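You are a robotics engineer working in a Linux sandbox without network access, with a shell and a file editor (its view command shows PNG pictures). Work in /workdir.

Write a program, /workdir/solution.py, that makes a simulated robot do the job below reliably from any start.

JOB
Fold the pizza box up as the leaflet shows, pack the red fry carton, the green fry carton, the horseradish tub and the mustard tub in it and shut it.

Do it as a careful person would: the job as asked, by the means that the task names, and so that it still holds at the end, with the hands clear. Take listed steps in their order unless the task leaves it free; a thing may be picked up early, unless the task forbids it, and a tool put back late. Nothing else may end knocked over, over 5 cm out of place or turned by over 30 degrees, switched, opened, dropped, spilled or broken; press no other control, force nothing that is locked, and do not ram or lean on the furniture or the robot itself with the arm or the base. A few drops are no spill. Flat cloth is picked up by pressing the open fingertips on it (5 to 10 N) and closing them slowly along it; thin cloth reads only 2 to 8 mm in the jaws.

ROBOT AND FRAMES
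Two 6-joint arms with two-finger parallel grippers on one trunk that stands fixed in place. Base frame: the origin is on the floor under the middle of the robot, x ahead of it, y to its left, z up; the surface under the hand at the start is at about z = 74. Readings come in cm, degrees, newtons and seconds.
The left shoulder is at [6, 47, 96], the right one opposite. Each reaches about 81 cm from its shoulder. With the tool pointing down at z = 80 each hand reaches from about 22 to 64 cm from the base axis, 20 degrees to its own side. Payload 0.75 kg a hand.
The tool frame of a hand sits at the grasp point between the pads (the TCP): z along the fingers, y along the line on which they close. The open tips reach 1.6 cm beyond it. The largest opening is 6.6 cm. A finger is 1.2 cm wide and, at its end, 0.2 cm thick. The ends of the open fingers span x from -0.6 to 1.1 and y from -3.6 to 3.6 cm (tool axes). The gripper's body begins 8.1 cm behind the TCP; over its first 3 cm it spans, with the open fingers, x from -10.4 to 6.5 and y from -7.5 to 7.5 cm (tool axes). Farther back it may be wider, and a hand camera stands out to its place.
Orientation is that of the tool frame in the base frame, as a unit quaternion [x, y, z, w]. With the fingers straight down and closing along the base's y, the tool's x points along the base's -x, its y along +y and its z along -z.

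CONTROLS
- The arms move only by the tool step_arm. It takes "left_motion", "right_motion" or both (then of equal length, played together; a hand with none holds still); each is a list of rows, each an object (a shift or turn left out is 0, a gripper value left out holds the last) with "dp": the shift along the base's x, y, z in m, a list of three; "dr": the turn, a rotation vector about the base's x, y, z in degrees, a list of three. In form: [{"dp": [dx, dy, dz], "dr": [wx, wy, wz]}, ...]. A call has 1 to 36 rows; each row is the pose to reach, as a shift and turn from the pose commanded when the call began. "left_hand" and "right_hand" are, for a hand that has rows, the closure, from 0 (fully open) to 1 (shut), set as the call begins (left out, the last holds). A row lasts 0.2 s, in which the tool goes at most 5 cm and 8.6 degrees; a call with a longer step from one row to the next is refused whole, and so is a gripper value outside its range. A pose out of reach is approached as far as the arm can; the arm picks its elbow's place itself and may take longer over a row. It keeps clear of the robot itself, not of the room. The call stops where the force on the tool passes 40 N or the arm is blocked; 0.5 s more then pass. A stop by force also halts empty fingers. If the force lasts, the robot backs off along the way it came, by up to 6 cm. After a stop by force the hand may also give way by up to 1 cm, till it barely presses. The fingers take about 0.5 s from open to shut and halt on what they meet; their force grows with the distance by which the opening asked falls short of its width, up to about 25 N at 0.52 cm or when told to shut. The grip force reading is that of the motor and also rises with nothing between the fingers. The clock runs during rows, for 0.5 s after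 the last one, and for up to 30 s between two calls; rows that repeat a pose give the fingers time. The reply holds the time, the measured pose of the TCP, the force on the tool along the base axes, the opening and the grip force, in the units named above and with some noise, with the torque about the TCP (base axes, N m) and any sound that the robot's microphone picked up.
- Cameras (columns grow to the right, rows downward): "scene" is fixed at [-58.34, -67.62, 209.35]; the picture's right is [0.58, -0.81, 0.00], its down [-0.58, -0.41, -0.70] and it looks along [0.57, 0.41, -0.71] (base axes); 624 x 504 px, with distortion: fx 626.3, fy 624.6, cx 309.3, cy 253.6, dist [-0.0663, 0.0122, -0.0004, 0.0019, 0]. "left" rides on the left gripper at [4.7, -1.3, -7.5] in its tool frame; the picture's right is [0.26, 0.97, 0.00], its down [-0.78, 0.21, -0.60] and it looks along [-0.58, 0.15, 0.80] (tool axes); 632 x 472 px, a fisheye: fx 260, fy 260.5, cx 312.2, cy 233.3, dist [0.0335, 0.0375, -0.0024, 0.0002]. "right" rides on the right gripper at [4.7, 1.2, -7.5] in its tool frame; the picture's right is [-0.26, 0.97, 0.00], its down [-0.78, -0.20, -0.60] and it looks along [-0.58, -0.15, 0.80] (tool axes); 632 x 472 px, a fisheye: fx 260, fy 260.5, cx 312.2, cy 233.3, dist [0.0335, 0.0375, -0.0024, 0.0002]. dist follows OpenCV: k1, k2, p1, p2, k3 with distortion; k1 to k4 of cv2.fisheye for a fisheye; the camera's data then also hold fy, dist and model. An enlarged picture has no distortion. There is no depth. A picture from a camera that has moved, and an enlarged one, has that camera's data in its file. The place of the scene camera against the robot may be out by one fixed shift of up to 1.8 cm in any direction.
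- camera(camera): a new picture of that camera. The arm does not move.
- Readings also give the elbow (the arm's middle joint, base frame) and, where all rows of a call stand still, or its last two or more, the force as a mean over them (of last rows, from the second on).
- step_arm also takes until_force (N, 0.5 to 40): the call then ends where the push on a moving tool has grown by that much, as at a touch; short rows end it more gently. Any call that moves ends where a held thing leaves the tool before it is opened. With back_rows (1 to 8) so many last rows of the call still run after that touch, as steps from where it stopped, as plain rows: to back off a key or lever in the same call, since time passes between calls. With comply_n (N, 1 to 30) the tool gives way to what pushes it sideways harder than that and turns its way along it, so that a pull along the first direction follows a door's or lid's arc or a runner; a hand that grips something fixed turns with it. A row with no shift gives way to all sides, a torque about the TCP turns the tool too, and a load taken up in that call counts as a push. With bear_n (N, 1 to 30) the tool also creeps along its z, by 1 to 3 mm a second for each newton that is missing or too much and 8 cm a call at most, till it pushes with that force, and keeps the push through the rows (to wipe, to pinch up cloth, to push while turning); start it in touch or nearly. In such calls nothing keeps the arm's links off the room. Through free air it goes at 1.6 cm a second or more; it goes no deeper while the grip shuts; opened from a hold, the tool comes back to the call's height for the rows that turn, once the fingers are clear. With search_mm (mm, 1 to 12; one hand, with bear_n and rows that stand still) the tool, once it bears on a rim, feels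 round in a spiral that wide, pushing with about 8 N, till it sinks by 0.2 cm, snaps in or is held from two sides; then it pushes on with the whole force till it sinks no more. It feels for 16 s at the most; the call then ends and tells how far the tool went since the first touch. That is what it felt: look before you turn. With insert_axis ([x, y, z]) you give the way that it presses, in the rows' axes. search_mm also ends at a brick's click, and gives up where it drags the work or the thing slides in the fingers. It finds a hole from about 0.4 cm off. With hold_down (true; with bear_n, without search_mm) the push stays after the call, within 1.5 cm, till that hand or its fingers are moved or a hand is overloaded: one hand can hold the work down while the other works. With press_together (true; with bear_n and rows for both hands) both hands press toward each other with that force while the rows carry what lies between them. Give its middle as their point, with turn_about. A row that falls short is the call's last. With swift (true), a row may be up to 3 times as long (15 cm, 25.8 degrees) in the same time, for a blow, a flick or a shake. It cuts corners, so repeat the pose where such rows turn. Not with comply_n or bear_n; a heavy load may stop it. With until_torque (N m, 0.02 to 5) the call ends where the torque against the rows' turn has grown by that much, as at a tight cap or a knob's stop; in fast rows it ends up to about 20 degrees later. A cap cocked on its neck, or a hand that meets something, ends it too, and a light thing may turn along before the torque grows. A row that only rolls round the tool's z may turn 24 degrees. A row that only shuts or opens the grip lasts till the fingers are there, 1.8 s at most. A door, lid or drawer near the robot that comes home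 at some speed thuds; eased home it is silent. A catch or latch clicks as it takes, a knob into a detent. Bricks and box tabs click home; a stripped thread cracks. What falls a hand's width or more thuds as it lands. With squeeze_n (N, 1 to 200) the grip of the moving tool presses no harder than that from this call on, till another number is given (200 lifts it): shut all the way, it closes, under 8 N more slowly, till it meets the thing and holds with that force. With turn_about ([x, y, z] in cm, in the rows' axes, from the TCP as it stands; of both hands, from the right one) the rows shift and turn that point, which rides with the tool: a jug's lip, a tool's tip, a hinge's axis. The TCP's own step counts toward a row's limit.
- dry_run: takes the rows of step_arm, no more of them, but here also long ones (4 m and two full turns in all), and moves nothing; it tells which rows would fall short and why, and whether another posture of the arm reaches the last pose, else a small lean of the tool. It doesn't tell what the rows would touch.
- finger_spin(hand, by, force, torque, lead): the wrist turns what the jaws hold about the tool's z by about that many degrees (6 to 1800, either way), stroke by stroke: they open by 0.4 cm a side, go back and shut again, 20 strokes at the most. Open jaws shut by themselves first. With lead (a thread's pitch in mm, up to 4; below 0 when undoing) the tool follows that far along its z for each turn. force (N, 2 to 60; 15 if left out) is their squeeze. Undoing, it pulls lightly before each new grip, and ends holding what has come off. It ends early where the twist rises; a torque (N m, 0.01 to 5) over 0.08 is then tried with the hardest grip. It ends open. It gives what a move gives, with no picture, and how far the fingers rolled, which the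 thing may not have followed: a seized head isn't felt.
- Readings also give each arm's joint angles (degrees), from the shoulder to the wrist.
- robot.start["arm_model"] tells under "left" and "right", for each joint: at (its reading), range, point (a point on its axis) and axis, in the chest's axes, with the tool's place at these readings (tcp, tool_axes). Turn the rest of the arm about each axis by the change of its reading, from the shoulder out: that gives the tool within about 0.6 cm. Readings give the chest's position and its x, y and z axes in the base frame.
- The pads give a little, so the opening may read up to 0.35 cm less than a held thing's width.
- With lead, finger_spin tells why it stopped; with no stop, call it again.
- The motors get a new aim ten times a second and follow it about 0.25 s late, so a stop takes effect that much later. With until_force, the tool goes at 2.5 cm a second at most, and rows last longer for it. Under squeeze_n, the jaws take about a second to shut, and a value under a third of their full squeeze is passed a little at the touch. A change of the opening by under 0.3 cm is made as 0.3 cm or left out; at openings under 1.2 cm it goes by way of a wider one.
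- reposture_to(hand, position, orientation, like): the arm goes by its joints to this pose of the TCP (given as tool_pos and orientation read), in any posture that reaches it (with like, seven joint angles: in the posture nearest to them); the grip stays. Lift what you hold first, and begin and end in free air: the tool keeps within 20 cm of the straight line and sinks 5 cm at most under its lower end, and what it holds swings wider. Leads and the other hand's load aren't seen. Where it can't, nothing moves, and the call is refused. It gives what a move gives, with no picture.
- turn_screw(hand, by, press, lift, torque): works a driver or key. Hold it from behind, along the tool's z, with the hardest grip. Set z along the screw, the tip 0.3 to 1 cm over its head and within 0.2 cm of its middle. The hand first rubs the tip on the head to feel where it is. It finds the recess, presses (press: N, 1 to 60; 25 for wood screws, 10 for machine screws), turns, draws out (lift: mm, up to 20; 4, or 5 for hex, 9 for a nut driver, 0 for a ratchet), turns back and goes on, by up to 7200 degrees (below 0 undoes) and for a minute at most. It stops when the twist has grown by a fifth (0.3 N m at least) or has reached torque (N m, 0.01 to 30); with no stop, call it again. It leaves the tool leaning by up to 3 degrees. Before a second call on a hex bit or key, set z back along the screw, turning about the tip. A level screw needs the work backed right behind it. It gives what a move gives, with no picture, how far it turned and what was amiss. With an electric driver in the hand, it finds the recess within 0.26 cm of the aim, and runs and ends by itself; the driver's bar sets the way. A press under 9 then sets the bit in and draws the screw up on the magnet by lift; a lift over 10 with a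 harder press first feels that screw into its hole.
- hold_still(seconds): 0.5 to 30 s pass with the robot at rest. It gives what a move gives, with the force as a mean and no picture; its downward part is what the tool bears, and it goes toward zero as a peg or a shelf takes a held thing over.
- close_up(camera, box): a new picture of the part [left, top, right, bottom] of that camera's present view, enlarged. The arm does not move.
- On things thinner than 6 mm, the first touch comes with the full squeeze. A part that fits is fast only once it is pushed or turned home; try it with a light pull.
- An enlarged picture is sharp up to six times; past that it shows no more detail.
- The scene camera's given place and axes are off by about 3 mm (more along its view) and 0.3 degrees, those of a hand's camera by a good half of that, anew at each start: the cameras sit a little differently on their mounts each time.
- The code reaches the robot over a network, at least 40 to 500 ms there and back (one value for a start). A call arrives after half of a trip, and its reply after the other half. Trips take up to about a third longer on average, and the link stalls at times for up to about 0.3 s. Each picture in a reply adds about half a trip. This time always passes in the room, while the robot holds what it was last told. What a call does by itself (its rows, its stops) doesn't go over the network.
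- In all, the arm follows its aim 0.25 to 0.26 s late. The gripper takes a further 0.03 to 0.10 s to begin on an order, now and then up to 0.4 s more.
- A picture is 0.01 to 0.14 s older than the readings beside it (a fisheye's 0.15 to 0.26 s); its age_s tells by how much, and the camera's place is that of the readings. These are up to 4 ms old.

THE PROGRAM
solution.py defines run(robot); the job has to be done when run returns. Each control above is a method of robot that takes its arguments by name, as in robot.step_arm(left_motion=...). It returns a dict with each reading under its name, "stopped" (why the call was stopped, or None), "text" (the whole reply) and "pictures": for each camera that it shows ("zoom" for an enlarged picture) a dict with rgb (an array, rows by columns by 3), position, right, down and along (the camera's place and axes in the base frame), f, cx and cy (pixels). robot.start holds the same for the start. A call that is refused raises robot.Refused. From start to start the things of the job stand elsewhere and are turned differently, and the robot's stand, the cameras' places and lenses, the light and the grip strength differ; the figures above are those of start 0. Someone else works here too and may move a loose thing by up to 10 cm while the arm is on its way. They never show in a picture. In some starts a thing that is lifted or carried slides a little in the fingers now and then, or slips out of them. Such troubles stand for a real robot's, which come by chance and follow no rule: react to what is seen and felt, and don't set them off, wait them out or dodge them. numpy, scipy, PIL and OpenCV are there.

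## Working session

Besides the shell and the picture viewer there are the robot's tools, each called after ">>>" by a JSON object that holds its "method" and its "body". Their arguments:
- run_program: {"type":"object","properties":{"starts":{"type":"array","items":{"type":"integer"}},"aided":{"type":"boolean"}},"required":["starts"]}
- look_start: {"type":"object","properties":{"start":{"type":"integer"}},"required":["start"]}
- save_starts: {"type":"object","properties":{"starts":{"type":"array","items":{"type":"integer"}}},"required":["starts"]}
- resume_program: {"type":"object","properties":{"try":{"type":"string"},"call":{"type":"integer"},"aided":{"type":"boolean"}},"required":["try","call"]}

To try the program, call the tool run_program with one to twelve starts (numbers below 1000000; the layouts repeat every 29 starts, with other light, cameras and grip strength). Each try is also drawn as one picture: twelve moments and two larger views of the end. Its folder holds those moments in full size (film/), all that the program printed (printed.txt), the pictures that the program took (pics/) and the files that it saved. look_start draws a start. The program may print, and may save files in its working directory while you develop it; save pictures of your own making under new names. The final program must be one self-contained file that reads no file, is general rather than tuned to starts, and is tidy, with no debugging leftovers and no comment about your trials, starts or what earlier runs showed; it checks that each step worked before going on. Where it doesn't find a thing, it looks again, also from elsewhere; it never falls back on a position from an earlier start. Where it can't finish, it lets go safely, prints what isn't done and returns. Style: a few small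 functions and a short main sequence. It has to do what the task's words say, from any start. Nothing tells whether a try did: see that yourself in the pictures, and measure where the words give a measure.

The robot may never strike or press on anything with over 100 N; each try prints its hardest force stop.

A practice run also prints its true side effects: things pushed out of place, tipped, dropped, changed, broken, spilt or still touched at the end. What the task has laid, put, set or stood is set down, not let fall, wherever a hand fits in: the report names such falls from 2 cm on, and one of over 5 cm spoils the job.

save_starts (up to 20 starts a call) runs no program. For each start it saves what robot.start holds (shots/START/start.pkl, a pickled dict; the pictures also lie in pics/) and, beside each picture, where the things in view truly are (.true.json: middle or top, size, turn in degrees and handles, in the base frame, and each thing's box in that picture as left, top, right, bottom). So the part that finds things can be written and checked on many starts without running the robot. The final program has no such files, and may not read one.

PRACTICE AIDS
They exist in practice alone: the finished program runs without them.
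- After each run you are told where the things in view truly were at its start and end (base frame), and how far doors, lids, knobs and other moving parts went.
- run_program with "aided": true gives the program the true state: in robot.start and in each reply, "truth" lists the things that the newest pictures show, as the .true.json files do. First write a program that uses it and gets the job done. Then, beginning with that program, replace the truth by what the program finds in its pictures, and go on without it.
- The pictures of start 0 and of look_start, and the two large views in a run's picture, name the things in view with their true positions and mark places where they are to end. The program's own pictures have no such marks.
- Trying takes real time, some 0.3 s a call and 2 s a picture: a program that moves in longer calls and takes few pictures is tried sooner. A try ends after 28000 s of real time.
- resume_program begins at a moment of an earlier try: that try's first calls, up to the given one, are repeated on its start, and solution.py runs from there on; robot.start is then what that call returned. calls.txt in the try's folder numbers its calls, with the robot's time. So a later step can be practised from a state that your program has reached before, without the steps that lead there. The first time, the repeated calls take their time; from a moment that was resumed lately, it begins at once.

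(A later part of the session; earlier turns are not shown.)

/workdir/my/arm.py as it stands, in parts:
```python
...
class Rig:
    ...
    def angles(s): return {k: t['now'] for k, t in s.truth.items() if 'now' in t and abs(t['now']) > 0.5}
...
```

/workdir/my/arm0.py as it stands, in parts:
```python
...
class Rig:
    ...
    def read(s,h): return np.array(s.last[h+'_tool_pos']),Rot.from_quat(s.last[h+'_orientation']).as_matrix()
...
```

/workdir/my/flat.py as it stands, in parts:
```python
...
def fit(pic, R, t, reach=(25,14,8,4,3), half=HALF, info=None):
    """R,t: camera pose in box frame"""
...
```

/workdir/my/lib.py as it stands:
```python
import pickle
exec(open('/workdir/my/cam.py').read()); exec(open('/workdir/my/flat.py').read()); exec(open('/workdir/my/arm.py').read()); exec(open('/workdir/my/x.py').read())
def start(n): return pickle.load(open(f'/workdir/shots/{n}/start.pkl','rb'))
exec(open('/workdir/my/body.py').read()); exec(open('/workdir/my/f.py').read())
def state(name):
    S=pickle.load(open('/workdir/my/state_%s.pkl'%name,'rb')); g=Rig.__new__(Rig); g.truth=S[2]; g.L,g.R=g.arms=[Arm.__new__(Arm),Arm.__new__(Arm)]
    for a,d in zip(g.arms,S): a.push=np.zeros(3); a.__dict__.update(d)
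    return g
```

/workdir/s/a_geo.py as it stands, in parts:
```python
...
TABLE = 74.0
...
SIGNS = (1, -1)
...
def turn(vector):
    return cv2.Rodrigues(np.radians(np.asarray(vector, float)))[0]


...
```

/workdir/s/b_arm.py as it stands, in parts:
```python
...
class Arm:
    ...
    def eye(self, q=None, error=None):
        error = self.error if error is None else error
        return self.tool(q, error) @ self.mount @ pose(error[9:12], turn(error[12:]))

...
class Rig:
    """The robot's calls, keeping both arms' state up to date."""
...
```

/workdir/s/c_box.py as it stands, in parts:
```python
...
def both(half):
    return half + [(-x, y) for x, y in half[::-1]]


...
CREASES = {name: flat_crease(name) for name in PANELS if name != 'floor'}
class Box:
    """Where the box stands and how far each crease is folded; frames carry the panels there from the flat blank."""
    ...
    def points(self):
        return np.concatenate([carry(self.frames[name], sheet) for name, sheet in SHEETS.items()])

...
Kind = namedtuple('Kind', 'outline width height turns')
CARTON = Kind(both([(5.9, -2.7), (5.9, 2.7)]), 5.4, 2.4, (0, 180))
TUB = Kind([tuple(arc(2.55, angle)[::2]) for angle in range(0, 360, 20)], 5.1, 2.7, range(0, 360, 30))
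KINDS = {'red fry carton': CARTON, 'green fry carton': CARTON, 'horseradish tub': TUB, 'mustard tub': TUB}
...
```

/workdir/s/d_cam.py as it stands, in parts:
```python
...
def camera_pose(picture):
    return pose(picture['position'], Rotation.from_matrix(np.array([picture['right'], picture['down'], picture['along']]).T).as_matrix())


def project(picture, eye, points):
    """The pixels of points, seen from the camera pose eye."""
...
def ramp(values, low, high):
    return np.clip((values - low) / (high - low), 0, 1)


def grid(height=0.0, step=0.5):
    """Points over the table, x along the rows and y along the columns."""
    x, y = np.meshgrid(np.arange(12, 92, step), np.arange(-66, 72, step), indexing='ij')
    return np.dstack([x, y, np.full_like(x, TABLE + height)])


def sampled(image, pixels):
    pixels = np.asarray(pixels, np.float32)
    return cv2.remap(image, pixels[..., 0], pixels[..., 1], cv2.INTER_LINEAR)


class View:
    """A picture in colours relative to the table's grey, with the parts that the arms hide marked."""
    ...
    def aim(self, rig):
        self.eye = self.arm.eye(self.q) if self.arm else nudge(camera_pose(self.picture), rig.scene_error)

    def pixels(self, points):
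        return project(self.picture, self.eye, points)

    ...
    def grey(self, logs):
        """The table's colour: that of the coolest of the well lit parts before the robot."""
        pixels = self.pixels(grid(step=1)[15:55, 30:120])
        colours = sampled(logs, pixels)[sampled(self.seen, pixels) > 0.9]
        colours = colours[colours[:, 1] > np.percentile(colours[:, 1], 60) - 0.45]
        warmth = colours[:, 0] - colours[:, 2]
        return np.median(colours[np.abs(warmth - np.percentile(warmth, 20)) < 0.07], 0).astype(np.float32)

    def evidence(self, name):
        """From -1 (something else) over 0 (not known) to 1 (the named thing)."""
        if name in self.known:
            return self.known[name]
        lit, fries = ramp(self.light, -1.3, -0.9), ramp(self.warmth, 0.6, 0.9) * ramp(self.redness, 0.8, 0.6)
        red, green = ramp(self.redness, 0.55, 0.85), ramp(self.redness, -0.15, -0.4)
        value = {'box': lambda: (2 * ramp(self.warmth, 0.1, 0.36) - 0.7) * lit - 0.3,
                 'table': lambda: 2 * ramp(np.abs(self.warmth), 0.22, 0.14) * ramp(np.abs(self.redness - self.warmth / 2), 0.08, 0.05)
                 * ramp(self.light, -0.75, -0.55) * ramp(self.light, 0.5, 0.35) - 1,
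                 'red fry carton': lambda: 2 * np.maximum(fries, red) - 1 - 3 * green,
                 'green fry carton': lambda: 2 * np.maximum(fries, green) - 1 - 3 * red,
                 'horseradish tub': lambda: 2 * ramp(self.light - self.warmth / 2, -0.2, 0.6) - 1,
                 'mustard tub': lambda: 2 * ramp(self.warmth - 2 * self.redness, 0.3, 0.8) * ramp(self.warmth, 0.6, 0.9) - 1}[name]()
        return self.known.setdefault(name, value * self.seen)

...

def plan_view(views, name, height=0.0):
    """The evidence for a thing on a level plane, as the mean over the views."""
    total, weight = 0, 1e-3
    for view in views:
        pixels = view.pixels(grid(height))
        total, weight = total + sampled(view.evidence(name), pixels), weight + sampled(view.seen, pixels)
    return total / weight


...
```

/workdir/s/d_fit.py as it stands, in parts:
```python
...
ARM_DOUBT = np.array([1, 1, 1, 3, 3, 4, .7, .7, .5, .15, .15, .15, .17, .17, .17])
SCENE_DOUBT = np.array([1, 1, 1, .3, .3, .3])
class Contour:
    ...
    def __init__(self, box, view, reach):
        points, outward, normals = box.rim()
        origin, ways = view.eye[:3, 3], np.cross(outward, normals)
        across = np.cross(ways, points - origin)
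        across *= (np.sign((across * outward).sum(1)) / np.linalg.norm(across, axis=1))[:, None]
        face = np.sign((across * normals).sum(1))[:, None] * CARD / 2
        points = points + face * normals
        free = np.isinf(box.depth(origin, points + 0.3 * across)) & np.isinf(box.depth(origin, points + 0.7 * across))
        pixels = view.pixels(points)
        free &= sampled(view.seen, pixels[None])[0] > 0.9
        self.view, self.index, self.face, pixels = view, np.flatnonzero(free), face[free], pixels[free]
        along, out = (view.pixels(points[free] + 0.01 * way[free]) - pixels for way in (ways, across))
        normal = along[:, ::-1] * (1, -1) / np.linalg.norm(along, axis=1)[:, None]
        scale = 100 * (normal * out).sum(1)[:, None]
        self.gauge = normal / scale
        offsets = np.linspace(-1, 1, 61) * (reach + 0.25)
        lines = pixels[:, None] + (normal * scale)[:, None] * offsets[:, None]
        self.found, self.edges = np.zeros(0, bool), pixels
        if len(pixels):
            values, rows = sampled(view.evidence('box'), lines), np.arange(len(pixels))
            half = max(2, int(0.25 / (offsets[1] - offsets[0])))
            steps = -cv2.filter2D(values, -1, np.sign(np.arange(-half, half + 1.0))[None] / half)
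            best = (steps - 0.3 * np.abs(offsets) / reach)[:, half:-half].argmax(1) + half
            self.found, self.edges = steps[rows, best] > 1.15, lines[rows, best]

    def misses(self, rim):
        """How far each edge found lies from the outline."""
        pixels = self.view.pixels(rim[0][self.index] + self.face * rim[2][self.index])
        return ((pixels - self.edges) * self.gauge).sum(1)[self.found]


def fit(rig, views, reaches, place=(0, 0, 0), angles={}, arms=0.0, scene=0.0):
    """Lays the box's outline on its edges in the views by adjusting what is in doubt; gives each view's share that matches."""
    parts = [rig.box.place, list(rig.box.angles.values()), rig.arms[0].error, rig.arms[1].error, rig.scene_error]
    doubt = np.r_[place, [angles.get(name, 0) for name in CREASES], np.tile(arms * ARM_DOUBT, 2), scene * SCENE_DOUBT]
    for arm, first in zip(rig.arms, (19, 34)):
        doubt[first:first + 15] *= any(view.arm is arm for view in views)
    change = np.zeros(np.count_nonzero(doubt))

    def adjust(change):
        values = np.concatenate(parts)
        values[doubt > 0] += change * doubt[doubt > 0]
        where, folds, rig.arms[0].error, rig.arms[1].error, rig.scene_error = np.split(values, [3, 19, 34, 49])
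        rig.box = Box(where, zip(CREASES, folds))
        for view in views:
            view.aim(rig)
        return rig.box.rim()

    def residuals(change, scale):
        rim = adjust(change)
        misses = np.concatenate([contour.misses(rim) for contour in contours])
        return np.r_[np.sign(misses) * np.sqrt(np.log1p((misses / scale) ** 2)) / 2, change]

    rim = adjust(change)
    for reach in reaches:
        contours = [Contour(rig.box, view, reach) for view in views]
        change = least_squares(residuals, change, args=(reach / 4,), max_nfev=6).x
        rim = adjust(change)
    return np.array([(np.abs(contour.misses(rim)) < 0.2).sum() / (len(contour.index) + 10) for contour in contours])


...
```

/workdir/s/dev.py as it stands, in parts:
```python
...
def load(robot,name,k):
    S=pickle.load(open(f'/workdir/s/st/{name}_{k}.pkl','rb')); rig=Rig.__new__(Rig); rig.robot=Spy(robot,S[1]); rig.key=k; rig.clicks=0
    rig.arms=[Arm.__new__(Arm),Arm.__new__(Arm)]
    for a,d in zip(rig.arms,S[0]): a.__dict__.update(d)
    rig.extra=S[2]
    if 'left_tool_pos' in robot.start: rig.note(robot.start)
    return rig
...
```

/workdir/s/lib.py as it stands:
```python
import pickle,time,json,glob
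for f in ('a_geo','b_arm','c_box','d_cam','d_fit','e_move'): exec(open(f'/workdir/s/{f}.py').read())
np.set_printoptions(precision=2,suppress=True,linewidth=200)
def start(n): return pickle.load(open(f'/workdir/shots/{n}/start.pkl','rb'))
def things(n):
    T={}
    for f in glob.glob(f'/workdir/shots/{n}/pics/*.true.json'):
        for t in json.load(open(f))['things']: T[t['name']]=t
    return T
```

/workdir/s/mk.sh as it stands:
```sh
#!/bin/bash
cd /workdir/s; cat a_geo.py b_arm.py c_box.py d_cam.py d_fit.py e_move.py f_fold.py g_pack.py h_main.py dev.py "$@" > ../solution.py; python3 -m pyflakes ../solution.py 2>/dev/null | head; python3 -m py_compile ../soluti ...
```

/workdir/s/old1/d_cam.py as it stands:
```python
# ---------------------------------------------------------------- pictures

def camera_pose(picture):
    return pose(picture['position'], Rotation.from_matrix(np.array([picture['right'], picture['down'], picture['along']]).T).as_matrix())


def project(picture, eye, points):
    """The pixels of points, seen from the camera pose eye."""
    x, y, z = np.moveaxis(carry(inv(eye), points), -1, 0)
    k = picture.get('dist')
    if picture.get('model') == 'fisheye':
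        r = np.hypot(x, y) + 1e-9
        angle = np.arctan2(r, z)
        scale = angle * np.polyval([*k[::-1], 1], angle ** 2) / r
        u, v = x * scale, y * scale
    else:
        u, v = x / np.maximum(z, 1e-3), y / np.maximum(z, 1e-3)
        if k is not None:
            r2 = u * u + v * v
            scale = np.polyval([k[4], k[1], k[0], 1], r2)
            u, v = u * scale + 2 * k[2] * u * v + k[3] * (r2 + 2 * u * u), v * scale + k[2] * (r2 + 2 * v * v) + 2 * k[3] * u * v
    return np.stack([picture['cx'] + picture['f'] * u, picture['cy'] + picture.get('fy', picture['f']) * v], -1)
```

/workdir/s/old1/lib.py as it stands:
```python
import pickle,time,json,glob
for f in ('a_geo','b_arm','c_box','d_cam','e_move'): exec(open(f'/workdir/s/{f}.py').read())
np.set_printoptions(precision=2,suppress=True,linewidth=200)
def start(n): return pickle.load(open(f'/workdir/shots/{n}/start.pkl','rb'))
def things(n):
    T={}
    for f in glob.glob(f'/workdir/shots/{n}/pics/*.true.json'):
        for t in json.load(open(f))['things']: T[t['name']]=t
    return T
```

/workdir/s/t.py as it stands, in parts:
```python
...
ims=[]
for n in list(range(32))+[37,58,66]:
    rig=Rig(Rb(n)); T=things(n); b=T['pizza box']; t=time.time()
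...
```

```bash
cd /workdir/s; python3 - <<'E'
s=open('d_fit.py').read()
s=s.replace('''    doubt = np.r_[place, [angles.get(name, 0) for name in CREASES], np.tile(arms * ARM_DOUBT, 2), scene * SCENE_DOUBT]
    for arm, first in zip(rig.arms, (19, 34)):
        doubt[first:first + 15] *= any(view.arm is arm for view in views)
''','''    looking = [arms * ARM_DOUBT * any(view.arm is arm for view in views) for arm in rig.arms]
    doubt = np.r_[place, [angles.get(name, 0) for name in CREASES], looking[0], looking[1], scene * SCENE_DOUBT]
''').replace("np.split(values, [3, 19, 34, 49])","np.split(values, np.cumsum([len(part) for part in parts[:-1]]))")
open('d_fit.py','w').write(s)
E
python3 t.py
```

```text
0 [0.   0.51 0.73] [0.   0.35 0.32] [ 0.24 -0.37] 0.2 9.9
1 [0.2  0.05 0.46] [0.14 0.03 0.17] [-0.35 -0.89] -0.2 10.5
2 [0.21 0.28 0.29] [0.14 0.16 0.1 ] [-0.17  0.04] -0.2 10.9
3 [0.17 0.86 0.31] [0.13 0.33 0.19] [-0.24 -0.39] -0.0 10.5
4 [0.27 0.38 0.52] [0.18 0.14 0.21] [0.26 0.  ] 0.5 9.8
5 [0.26 0.35 0.31] [0.14 0.23 0.13] [ 0.08 -0.43] -0.4 10.3
6 [0.   0.4  0.82] [0.   0.15 0.3 ] [ 0.28 -0.44] -1.3 10.3
7 [0.   0.21 0.44] [0.   0.05 0.21] [ 0.12 -0.37] -1.3 10.4
8 [0.11 0.56 0.31] [0.05 0.21 0.12] [0.37 0.  ] -0.3 10.6
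9 [0.01 0.38 0.32] [0.02 0.13 0.14] [-0.64  0.24] 0.5 11.1
10 [0.   0.15 0.35] [0.   0.1  0.16] [0.5  0.12] -2.3 10.7
11 [0.   0.8  0.55] [0.   0.34 0.2 ] [-0.64  0.43] 1.6 9.4
12 [0.39 0.39 0.36] [0.16 0.21 0.11] [ 0.06 -0.01] 0.1 10.0
13 [0.01 0.22 0.33] [0.01 0.09 0.14] [-0.84  1.42] 1.3 9.2
14 [0.03 0.44 0.71] [0.02 0.29 0.38] [-0.32 -0.11] -0.7 8.0
15 [0.12 0.03 0.36] [0.06 0.01 0.12] [0.31 0.24] -0.0 9.1
16 [0.   0.77 0.48] [0.   0.34 0.17] [ 0.15 -0.33] -1.5 8.6
17 [0.19 0.43 0.2 ] [0.12 0.13 0.09] [-0.14 -0.07] 0.2 10.0
18 [0.   0.47 0.59] [0.   0.16 0.22] [0.35 0.11] 2.1 8.6
19 [0.02 0.41 0.35] [0.01 0.13 0.17] [0.13 0.22] -0.5 9.7
20 [0.26 0.41 0.74] [0.16 0.19 0.3 ] [0.15 0.38] -0.2 11.0
21 [0.17 0.61 0.39] [0.09 0.36 0.13] [-0.03 -0.44] 0.2 10.1
22 [0.   0.29 0.4 ] [0.   0.11 0.14] [ 0.69 -0.22] -0.3 9.5
23 [0.17 0.25 0.39] [0.09 0.09 0.12] [-0.5   0.41] -0.2 9.8
24 [0.02 0.4  0.63] [0.01 0.19 0.28] [-0.19  0.23] 0.7 9.5
25 [0.15 0.59 0.67] [0.13 0.25 0.2 ] [ 0.04 -0.2 ] -1.2 9.3
26 [0.   0.43 0.62] [0.01 0.13 0.2 ] [ 0.13 -0.34] 0.0 9.6
27 [0.14 0.71 0.42] [0.11 0.4  0.15] [-0.38  0.58] -0.6 9.6
28 [0.   0.44 0.48] [0.   0.3  0.13] [-0.21 -0.69] -2.1 9.4
29 [0.23 0.29 0.74] [0.13 0.09 0.29] [0.82 0.01] 0.8 9.8
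30 [0.13 0.46 0.32] [0.1  0.16 0.11] [-0.78  0.24] -0.1 9.3
31 [0.25 0.29 0.43] [0.17 0.09 0.16] [-0.07 -0.58] -0.2 9.4
37 [0.05 0.17 0.53] [0.03 0.08 0.27] [-0.01  0.39] -1.1 10.4
58 [0.36 0.33 0.03] [0.16 0.17 0.  ] [ 0.46 -0.04] 0.4 9.9
66 [0.   0.35 0.52] [0.   0.13 0.24] [0.02 0.03] -1.2 9.4
```

View /workdir/my/a.png

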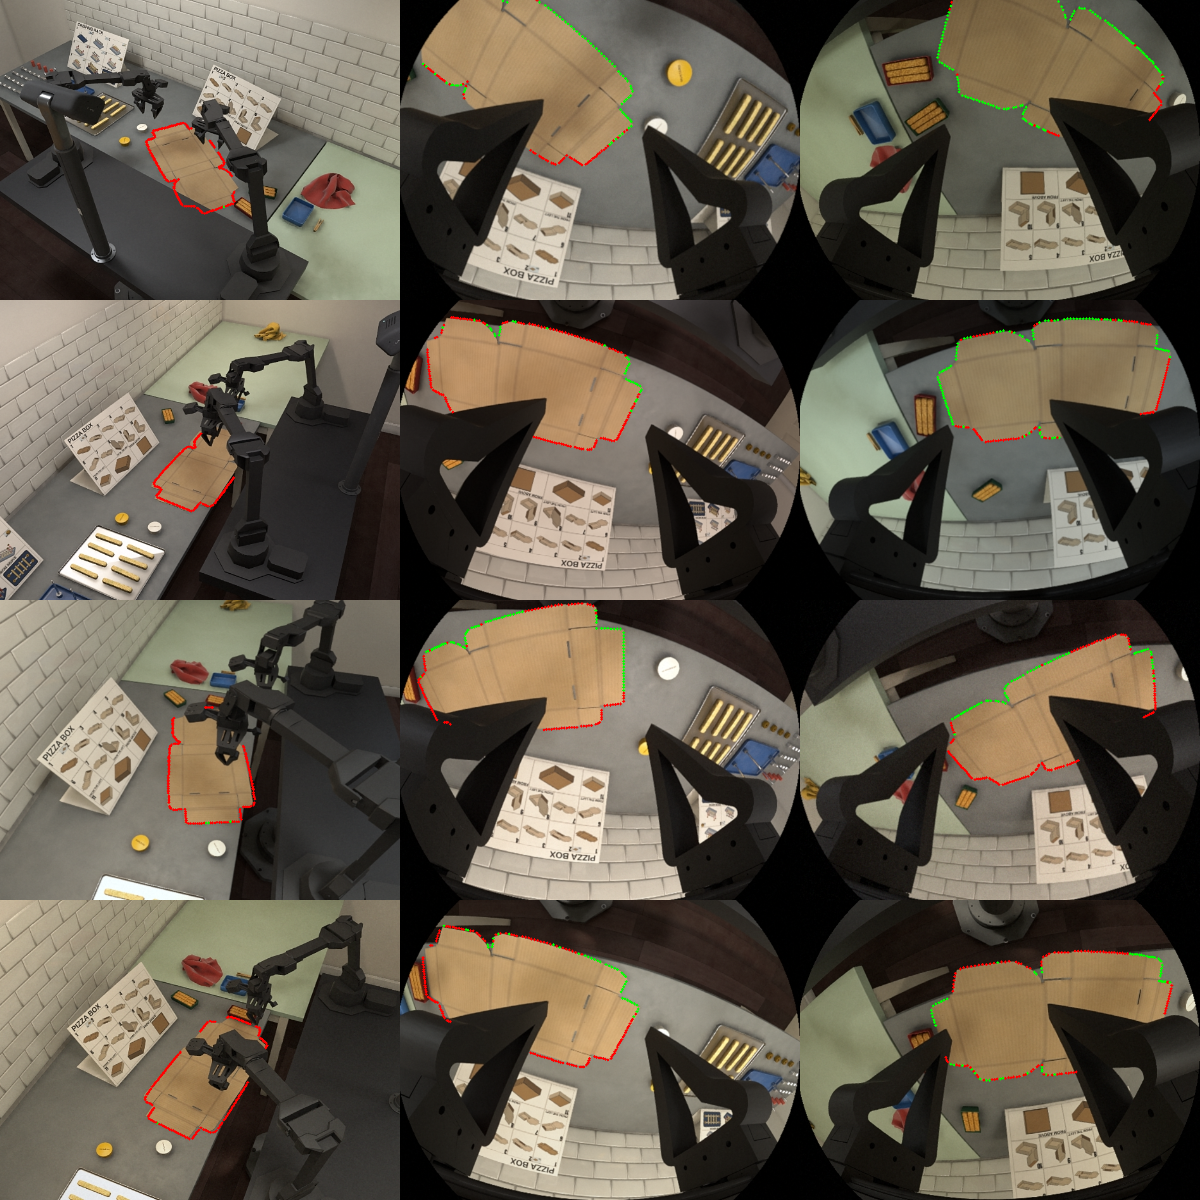

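```bash
cd /workdir/s; python3 - <<'E'
s=open('d_fit.py').read()
a=s.index("        offsets = np.linspace(-1, 1, 61)"); b=s.index("    def misses")
s=s[:a]+'''        offsets = np.linspace(-1, 1, 41)
        lines = pixels[:, None] + (normal * scale)[:, None] * reach * offsets[:, None]
        window = (normal * np.sign(scale) * np.maximum(3, 0.25 * np.abs(scale)))[:, None]
        steps = sum(s * sampled(view.evidence('box'), lines - s * part * window) for s in SIGNS for part in (0.2, 0.5, 1)) / 3
        best = np.arange(len(pixels)), (steps - 0.1 * offsets ** 2).argmax(1)
        self.found, self.edges = steps[best] > 0.9, lines[best]

'''+s[b:]
open('d_fit.py','w').write(s)
s=open('d_cam.py').read()
s=s.replace("    return cv2.remap(image, pixels[..., 0], pixels[..., 1], cv2.INTER_LINEAR)","    return cv2.remap(image, pixels[..., 0], pixels[..., 1], cv2.INTER_LINEAR) if pixels.size else pixels[..., 0]")
open('d_cam.py','w').write(s)
E
sed -i 's/for n in list(range(32))+\[37,58,66\]:/for n in range(0,20):/' t.py; python3 t.py
```

```text
0 [0.79 0.92 0.9 ] [0.31 0.45 0.42] [ 0.14 -0.26] 0.6 8.1
1 [0.91 0.91 0.92] [0.43 0.38 0.25] [ 0.44 -0.36] -0.0 8.1
2 [0.95 0.89 0.94] [0.38 0.5  0.41] [ 0.62 -0.08] -0.3 7.4
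3 [0.87 0.9  0.81] [0.47 0.37 0.46] [-0.09 -0.25] 0.1 7.3
4 [0.95 0.89 0.91] [0.28 0.4  0.39] [0.19 0.12] 0.5 8.1
5 [0.95 0.71 0.93] [0.29 0.42 0.29] [-0.01 -0.36] -0.3 8.6
6 [0.93 0.93 0.87] [0.29 0.39 0.27] [-0.23  0.24] 0.1 8.5
7 [0.93 0.94 0.92] [0.29 0.41 0.34] [-0.23  0.19] 0.5 8.2
8 [0.95 0.93 0.91] [0.26 0.42 0.31] [0.31 0.08] -0.2 8.4
9 [0.87 0.83 0.91] [0.23 0.39 0.31] [-0.24  0.07] -0.0 8.6
10 [0.83 0.89 0.88] [0.3  0.4  0.37] [-0.07  0.28] -0.3 8.3
11 [0.9  0.88 0.92] [0.36 0.34 0.39] [-0.61  0.56] 0.6 8.2
12 [0.88 0.88 0.88] [0.35 0.37 0.26] [-0.16 -0.01] 0.1 8.6
13 [0.85 0.89 0.83] [0.31 0.39 0.38] [0.27 0.36] 0.2 9.7
14 [0.79 0.86 0.91] [0.47 0.48 0.54] [-0.18 -0.03] -0.2 8.3
15 [0.93 0.92 0.94] [0.29 0.31 0.35] [-0.53 -0.02] -0.2 7.7
16 [0.91 0.9  0.89] [0.37 0.39 0.37] [ 0.39 -0.23] -0.5 8.7
17 [0.93 0.91 0.93] [0.29 0.35 0.26] [0.71 0.22] 0.4 8.1
18 [0.91 0.88 0.93] [0.47 0.39 0.37] [-0.13  0.26] 0.6 8.7
19 [0.91 0.92 0.92] [0.43 0.38 0.37] [-0.02  0.52] 0.6 7.8
```

```bash
cd /workdir/s; cat > t2.py <<'E'
exec(open('/workdir/s/lib.py').read())
rows=[]
for n in (0,1,5,12,13,22):
    S=start(n); T=things(n); row=[]
    for name in KINDS:
        for cam in ('right' if 'carton' in name else 'left','scene'):
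            p=S['pictures'][cam]; eye=camera_pose(p); c=np.array(T[name]['centre']); u=project(p,eye,c); r=int(p['f']*9/np.linalg.norm(c-eye[:3,3]))+4
            im=cv2.getRectSubPix(p['rgb'],(2*r,2*r),tuple(u.tolist())); row.append(cv2.resize(im,(180,180),interpolation=cv2.INTER_CUBIC))
    rows.append(np.hstack(row))
cv2.imwrite('/workdir/my/a.png',np.vstack(rows)[...,::-1])
E
python3 t2.py
```

```text
(no output)
```

View /workdir/my/a.png

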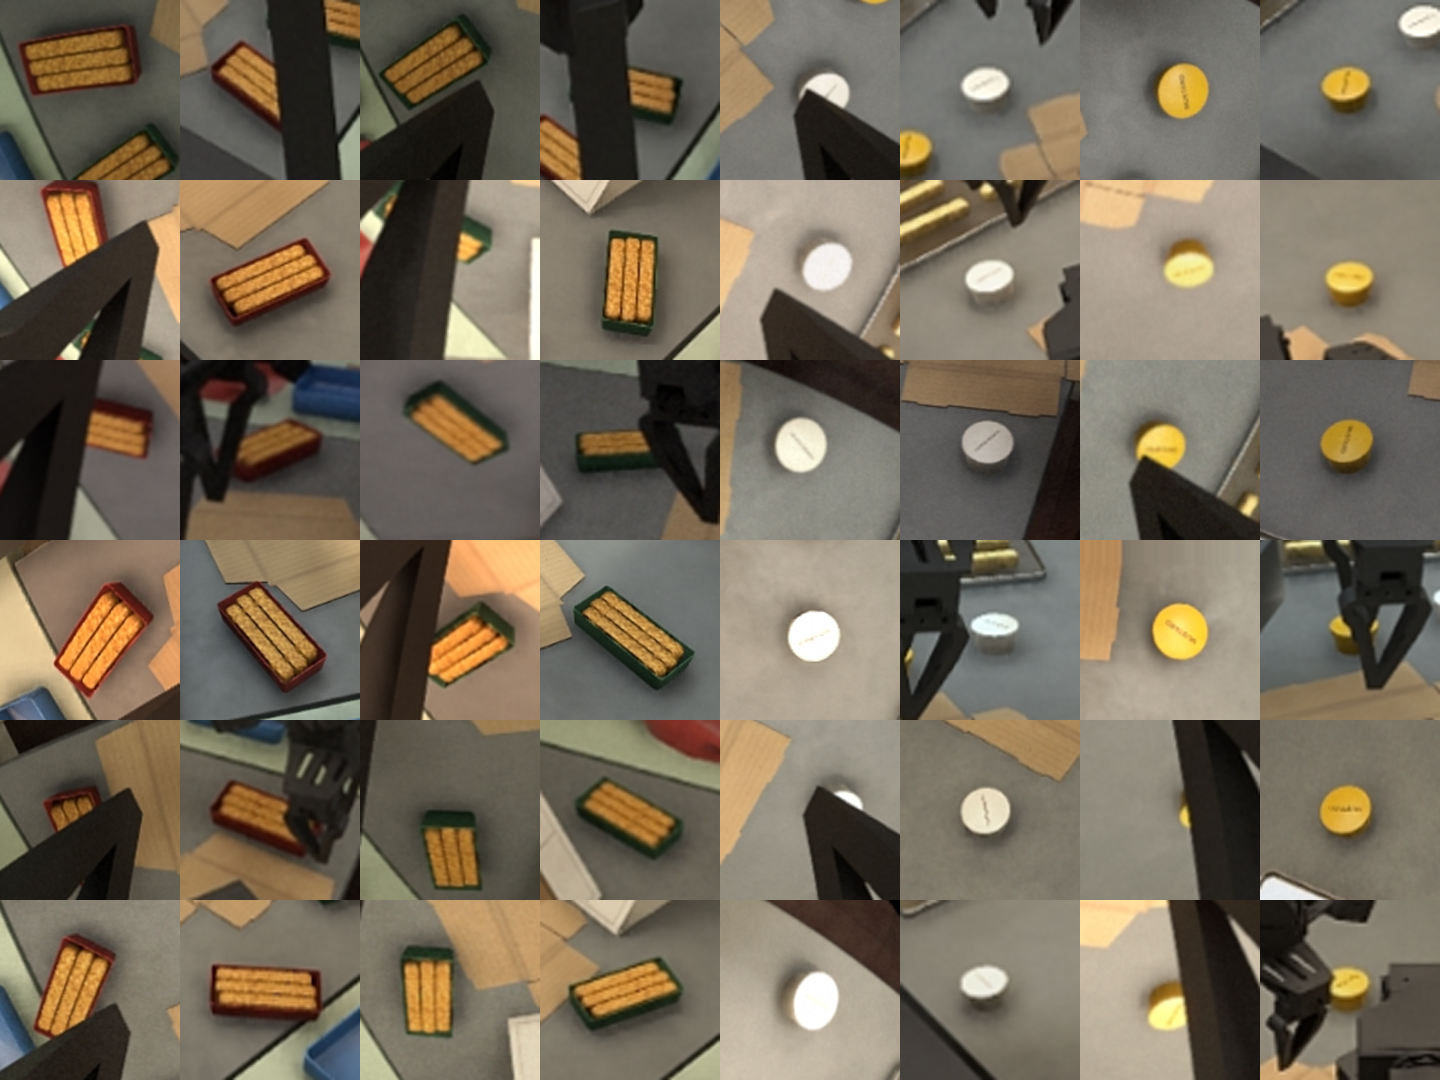

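```bash
cd /workdir/s; python3 - <<'E'
s=open('d_cam.py').read()
a=s.index("def grid("); b=s.index("def sampled")
s=s[:a]+'''def grid(middle=(52, 3), half=(40, 69), step=0.5, height=0.0):
    """Points over the table, x along the rows and y along the columns."""
    x, y = np.meshgrid(*[np.arange(m - h, m + h, step) for m, h in zip(middle, half)], indexing='ij')
    return np.dstack([x, y, np.full_like(x, TABLE + height)])


'''+s[b:]
s=s.replace("pixels = self.pixels(grid(step=1)[15:55, 30:120])","pixels = self.pixels(grid((47, 9), (20, 45), 1))")
s=s.replace('''                 'red fry carton': lambda''','''                 'fries': lambda: fries,
                 'rim': lambda: red - green,
                 'red fry carton': lambda''')
s=s.replace("ramp(self.warmth - 2 * self.redness, 0.3, 0.8) * ramp(self.warmth, 0.6, 0.9)","ramp(self.warmth - 2 * self.redness, 0.3, 0.7) * ramp(self.warmth, 0.35, 0.6)")
a=s.index("def plan_view(")
s=s[:a]+'''def plan_view(views, name, points):
    """The evidence for a thing at a grid of points, as the mean over the views."""
    total, weight = 0, 1e-3
    for view in views:
        pixels = view.pixels(points)
        total, weight = total + sampled(view.evidence(name), pixels), weight + sampled(view.seen, pixels)
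    return total / weight


def search(image, points, outlines, yaws, gate=1):
    """The score and the place at which flat outlines best stand out from their surroundings in a plan view."""
    step = points[1, 0, 0] - points[0, 0, 0]
    half = int((max(np.linalg.norm(outline, axis=1).max() for outline in outlines) + 2) / step)
    found = []
    for yaw in yaws:
        inside = np.zeros((8 * half + 4, 8 * half + 4), np.float32)
        for outline in outlines:
            cv2.fillPoly(inside, [np.round(4 * (outline @ turn(Z * yaw)[1::-1, :2].T / step + half) + 1.5).astype(np.int32)], 1)
        inside = cv2.resize(inside, None, fx=0.25, fy=0.25, interpolation=cv2.INTER_AREA)
        ring = cv2.dilate(inside, cv2.getStructuringElement(cv2.MORPH_ELLIPSE, (2 * int(1.5 / step) + 1,) * 2)) - inside
        scores = cv2.filter2D(image, -1, (inside / inside.sum() - ring / ring.sum()) / 2) * gate
        best = np.unravel_index(scores.argmax(), scores.shape)
        found.append((scores[best], (*points[best][:2], yaw)))
    return max(found)


def spot(views, name, points, gate=1):
    """The score and the place of a thing to pack whose top is in the plane of the points."""
    kind, step = KINDS[name], points[1, 0, 0] - points[0, 0, 0]
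    image, outlines = plan_view(views, name, points), [np.array(kind.outline)]
    if kind is TUB:
        return search(image, points, outlines, [0], gate)
    fries, rim = (cv2.blur(plan_view(views, part, points), (int(size / step),) * 2) for part, size in (('fries', 4), ('rim', 7)))
    gate = gate * ramp(fries, 0.1, 0.35) * ramp(rim if 'red' in name else -rim, 0, 0.02)
    yaw = search(image, points, outlines, range(0, 180, 10), gate)[1][2]
    return search(image, points, outlines, range(yaw - 6, yaw + 7, 2), gate)


'''
open('d_cam.py','w').write(s)
E
cat > t.py <<'E'
exec(open('/workdir/s/lib.py').read())
class Rb:
    def __init__(s,n): s.start=start(n)
import os
C=pickle.load(open('/tmp/cal.pkl','rb')) if os.path.exists('/tmp/cal.pkl') else {}
for n in list(range(32))+[37,58,66]:
    rig=Rig(Rb(n)); T=things(n); b=T['pizza box']; t=time.time()
    V=[View(rig,rig.robot.start['pictures']['scene'])]+[View(rig,rig.robot.start['pictures'][a.name],a) for a in rig.arms]
    if n not in C:
        rig.box=Box((*b['centre'][:2],b['yaw'])); s=fit(rig,V,(4,2,1,.4),(.1,.1,.1),arms=1,scene=1); C[n]=rig.arms[0].error,rig.arms[1].error,rig.scene_error
    rig.arms[0].error,rig.arms[1].error,rig.scene_error=C[n]
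    for v in V: v.aim(rig)
    out=f"{n}"
    for name,k in KINDS.items():
        G=grid(height=k.height); sc,pl=spot(V,name,G); d=np.linalg.norm(np.array(pl[:2])-T[name]['centre'][:2])
        s2,_=spot(V,name,G,np.linalg.norm(G[...,:2]-T[name]['centre'][:2],axis=2)>6)
        out+=f" | {sc:.2f} {s2:.2f} {d:4.1f}"+(f" {(pl[2]-T[name]['yaw'])%180-90:3.0f}" if k is CARTON else '')
    print(out,round(time.time()-t,1))
pickle.dump(C,open('/tmp/cal.pkl','wb'))
E
python3 t.py
```

```text
0 | 0.84 0.31  0.6   2 | 0.55 0.31  3.0   0 | 0.58 0.46  0.1 | 0.63 0.27  0.1 6.4
1 | 0.68 0.22  0.5  -1 | 0.32 0.09  2.1  -2 | 0.60 0.38  0.3 | 0.34 0.27  1.7 5.4
2 | 0.87 0.31  0.6   0 | 0.54 0.19  0.4  -1 | 0.55 0.39  0.0 | 0.68 0.27  0.2 4.9
3 | 0.80 0.27  0.3   0 | 0.61 0.15  1.2   3 | 0.52 0.40  0.2 | 0.67 0.24  0.9 4.2
4 | 0.82 0.28  0.6   1 | 0.65 0.16  1.2  -2 | 0.52 0.38  0.8 | 0.63 0.23  0.3 4.1
5 | 0.61 0.23  0.9  -3 | 0.62 0.34  1.0  -8 | 0.73 0.39  0.1 | 0.44 0.21  0.6 4.4
6 | 0.81 0.29  0.2   0 | 0.58 0.31  3.0   3 | 0.75 0.41  0.2 | 0.67 0.34  0.6 4.6
7 | 0.74 0.29  0.9   4 | 0.60 0.31  2.5   2 | 0.71 0.40  0.2 | 0.64 0.25  0.0 5.3
8 | 0.67 0.21  0.5   1 | 0.72 0.16  0.9  -2 | 0.68 0.40  0.1 | 0.55 0.30  0.8 4.8
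9 | 0.41 0.21  1.9 -17 | 0.60 0.36  2.8   4 | 0.73 0.39  0.2 | 0.62 0.29  0.4 4.3
10 | 0.68 0.17  0.1   1 | 0.63 0.19  1.6   3 | 0.60 0.34  0.6 | 0.64 0.28  0.6 4.9
11 | 0.67 0.37  2.4  -1 | 0.61 0.20  1.4  -7 | 0.72 0.45  0.2 | 0.36 0.31  0.5 4.9
12 | 0.76 0.30  0.8   0 | 0.65 0.21  1.0  -4 | 0.54 0.37  0.2 | 0.79 0.24  0.3 5.3
13 | 0.60 0.15  1.7 -13 | 0.62 0.33  2.2  -1 | 0.69 0.40  0.2 | 0.48 0.29  0.1 5.3
14 | 0.69 0.20  0.9   1 | 0.51 0.31  2.5  -8 | 0.70 0.40  0.2 | 0.66 0.26  0.4 4.8
15 | 0.44 0.28  2.7   0 | 0.58 0.26  0.3   2 | 0.64 0.38  0.2 | 0.41 0.27  0.8 4.9
16 | 0.79 0.24  0.4   0 | 0.51 0.25  2.5   2 | 0.53 0.37  0.3 | 0.69 0.36  0.7 4.6
17 | 0.73 0.19  0.8   0 | 0.45 0.30  2.8  -6 | 0.64 0.38  0.3 | 0.63 0.26  0.7 4.1
18 | 0.74 0.32  1.1   0 | 0.57 0.18  1.0   9 | 0.65 0.39  0.3 | 0.47 0.36  0.1 4.5
19 | 0.68 0.23  1.0  -5 | 0.58 0.34  2.8  -2 | 0.68 0.37  0.4 | 0.64 0.26  0.2 5.4
20 | 0.69 0.47  1.1   1 | 0.69 0.36  1.8   5 | 0.61 0.37  0.1 | 0.68 0.26  0.2 4.7
21 | 0.79 0.26  0.5   0 | 0.64 0.16  1.0  -4 | 0.64 0.37  0.2 | 0.41 0.34  0.7 5.1
22 | 0.74 0.23  0.6  -3 | 0.60 0.25  1.4  -2 | 0.60 0.40  0.4 | 0.28 0.26  3.5 4.9
23 | 0.82 0.25  0.1   3 | 0.55 0.31  3.1   3 | 0.72 0.40  0.2 | 0.64 0.25  0.3 4.4
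24 | 0.71 0.24  0.2  -2 | 0.57 0.14  0.4  -8 | 0.59 0.37  0.2 | 0.66 0.29  0.3 4.9
25 | 0.76 0.25  0.2   0 | 0.69 0.24  0.5  -2 | 0.74 0.41  0.6 | 0.64 0.36  0.9 4.3
26 | 0.69 0.19  0.9   5 | 0.24 0.19  4.8  13 | 0.68 0.39  0.4 | 0.66 0.29  0.3 4.4
27 | 0.81 0.28  0.1  -4 | 0.70 0.21  0.5   3 | 0.66 0.34  0.2 | 0.48 0.29  0.6 5.1
28 | 0.61 0.30  0.9   2 | 0.43 0.18  2.5  -5 | 0.63 0.47  0.5 | 0.64 0.25  0.5 4.5
29 | 0.80 0.42  0.6   2 | 0.56 0.35  3.2  -2 | 0.46 0.41  0.1 | 0.65 0.31  0.5 4.6
30 | 0.67 0.27  0.9  -1 | 0.25 0.16  3.2  56 | 0.67 0.39  0.3 | 0.61 0.25  0.4 4.5
31 | 0.79 0.30  0.4   0 | 0.55 0.13  0.3  -1 | 0.65 0.38  0.0 | 0.65 0.25  0.3 4.6
37 | 0.76 0.24  0.6   3 | 0.59 0.15  0.2  -8 | 0.66 0.37  0.1 | 0.41 0.33  0.7 4.5
58 | 0.72 0.37  0.6   0 | 0.38 0.26  3.8  -2 | 0.61 0.41  0.1 | 0.40 0.30  0.0 4.9
66 | 0.83 0.25  0.1  -1 | 0.61 0.13  0.7   0 | 0.71 0.40  0.1 | 0.67 0.28  0.8 4.9
```

```bash
cd /workdir/s; python3 - <<'E'
s=open('d_cam.py').read()
a=s.index("        lit, fries = ramp"); b=s.index("        return self.known.setdefault")
s=s[:a]+'''        warmth, redness, light = self.warmth, self.redness, self.light
        value = {'box': lambda: (2 * ramp(warmth, 0.1, 0.36) - 0.7) * ramp(light, -1.3, -0.9) - 0.3,
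                 'table': lambda: 2 * ramp(np.abs(warmth), 0.22, 0.14) * ramp(np.abs(redness - warmth / 2), 0.08, 0.05)
                 * ramp(light, -0.75, -0.55) * ramp(light, 0.5, 0.35) - 1,
                 'fries': lambda: 2 * ramp(warmth, 0.55, 0.85) * ramp(redness, 0.8, 0.6) - 1,
                 'rim': lambda: ramp(redness, 0.55, 0.85) - ramp(redness, -0.15, -0.4),
                 'horseradish tub': lambda: 2 * ramp(light - warmth / 2, -0.2, 0.6) - 1,
                 'mustard tub': lambda: 2 * ramp(warmth - 2 * redness, 0.3, 0.7) * ramp(warmth, 0.35, 0.6) - 1}[name]()
'''+s[b:]
a=s.index("    kind, step = KINDS[name], points")
s=s[:a]+'''    if KINDS[name] is TUB:
        return search(plan_view(views, name, points), points, [np.array(TUB.outline)], [0], gate)
    rim = cv2.blur(plan_view(views, 'rim', points), (int(8 / (points[1, 0, 0] - points[0, 0, 0])),) * 2)
    fries, gate = plan_view(views, 'fries', points), gate * ramp(rim if 'red' in name else -rim, 0, 0.02)
    yaw = search(fries, points, [FRIES], range(0, 180, 10), gate)[1][2]
    return search(fries, points, [FRIES], range(yaw - 6, yaw + 7, 2), gate)


'''
open('d_cam.py','w').write(s)
s=open('c_box.py').read()
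s=s.replace("TUB = Kind(","FRIES = np.array(both([(5.3, -2.35), (5.3, 2.35)]))\nTUB = Kind(")
open('c_box.py','w').write(s)
E
python3 t.py | cut -c1-48
```

```text
0 | 0.85 0.27  0.6   0 | 0.59 0.28  2.3  -2 | 0.
1 | 0.80 0.25  0.2  -3 | 0.41 0.16  2.5   0 | 0.
2 | 0.79 0.27  0.4  -2 | 0.79 0.25  0.7  -1 | 0.
3 | 0.80 0.24  0.2   0 | 0.81 0.25  0.4  -1 | 0.
4 | 0.83 0.24  0.6   1 | 0.84 0.25  0.7   0 | 0.
5 | 0.81 0.24  0.5  -1 | 0.80 0.25  0.5   2 | 0.
6 | 0.85 0.25  0.2   0 | 0.59 0.27  2.3   3 | 0.
7 | 0.83 0.30  0.5  -2 | 0.67 0.27  1.8   0 | 0.
8 | 0.71 0.23  0.1  -1 | 0.86 0.28  0.2   0 | 0.
9 | 0.40 0.25  1.2  -7 | 0.60 0.27  2.1   4 | 0.
10 | 0.74 0.23  0.1   3 | 0.66 0.23  1.3   1 | 0
11 | 0.64 0.30  1.9  -3 | 0.85 0.31  0.8   1 | 0
12 | 0.78 0.26  0.1  -2 | 0.81 0.25  0.4   2 | 0
13 | 0.64 0.21  0.6  -7 | 0.76 0.28  1.1  -3 | 0
14 | 0.80 0.21  0.4   1 | 0.57 0.26  2.1  -4 | 0
15 | 0.43 0.19  1.6   2 | 0.80 0.26  0.8   0 | 0
16 | 0.81 0.23  0.3   0 | 0.57 0.28  2.0   0 | 0
17 | 0.83 0.28  0.3   0 | 0.53 0.24  2.6  -4 | 0
18 | 0.76 0.27  0.6   0 | 0.74 0.29  0.7  -1 | 0
19 | 0.80 0.27  0.8  -1 | 0.63 0.29  2.1  -2 | 0
20 | 0.70 0.31  0.6   3 | 0.85 0.28  0.4   1 | 0
21 | 0.81 0.27  0.4   0 | 0.80 0.25  0.4  -2 | 0
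22 | 0.79 0.25  0.4  -3 | 0.65 0.27  0.9  -2 | 0
23 | 0.81 0.27  0.1  -1 | 0.53 0.26  2.7   1 | 0
24 | 0.80 0.27  0.2   0 | 0.80 0.22  0.4  -2 | 0
25 | 0.81 0.25  0.2  -2 | 0.81 0.26  0.2   0 | 0
26 | 0.69 0.25  0.2   1 | 0.32 0.32  7.2  17 | 0
27 | 0.85 0.28  0.1   2 | 0.84 0.27  0.4   1 | 0
28 | 0.64 0.23  1.2   2 | 0.50 0.24  2.1   3 | 0
29 | 0.85 0.29  0.6   0 | 0.56 0.28  2.7  -2 | 0
30 | 0.74 0.27  0.2  -3 | 0.30 0.21  2.8  -8 | 0
31 | 0.81 0.26  0.4  -2 | 0.73 0.20  0.2  -1 | 0
37 | 0.80 0.22  0.1  -1 | 0.81 0.26  0.3   0 | 0
58 | 0.76 0.25  0.6   0 | 0.37 0.21  3.4  -4 | 0
66 | 0.83 0.24  0.1  -1 | 0.76 0.22  0.2   0 | 0
```

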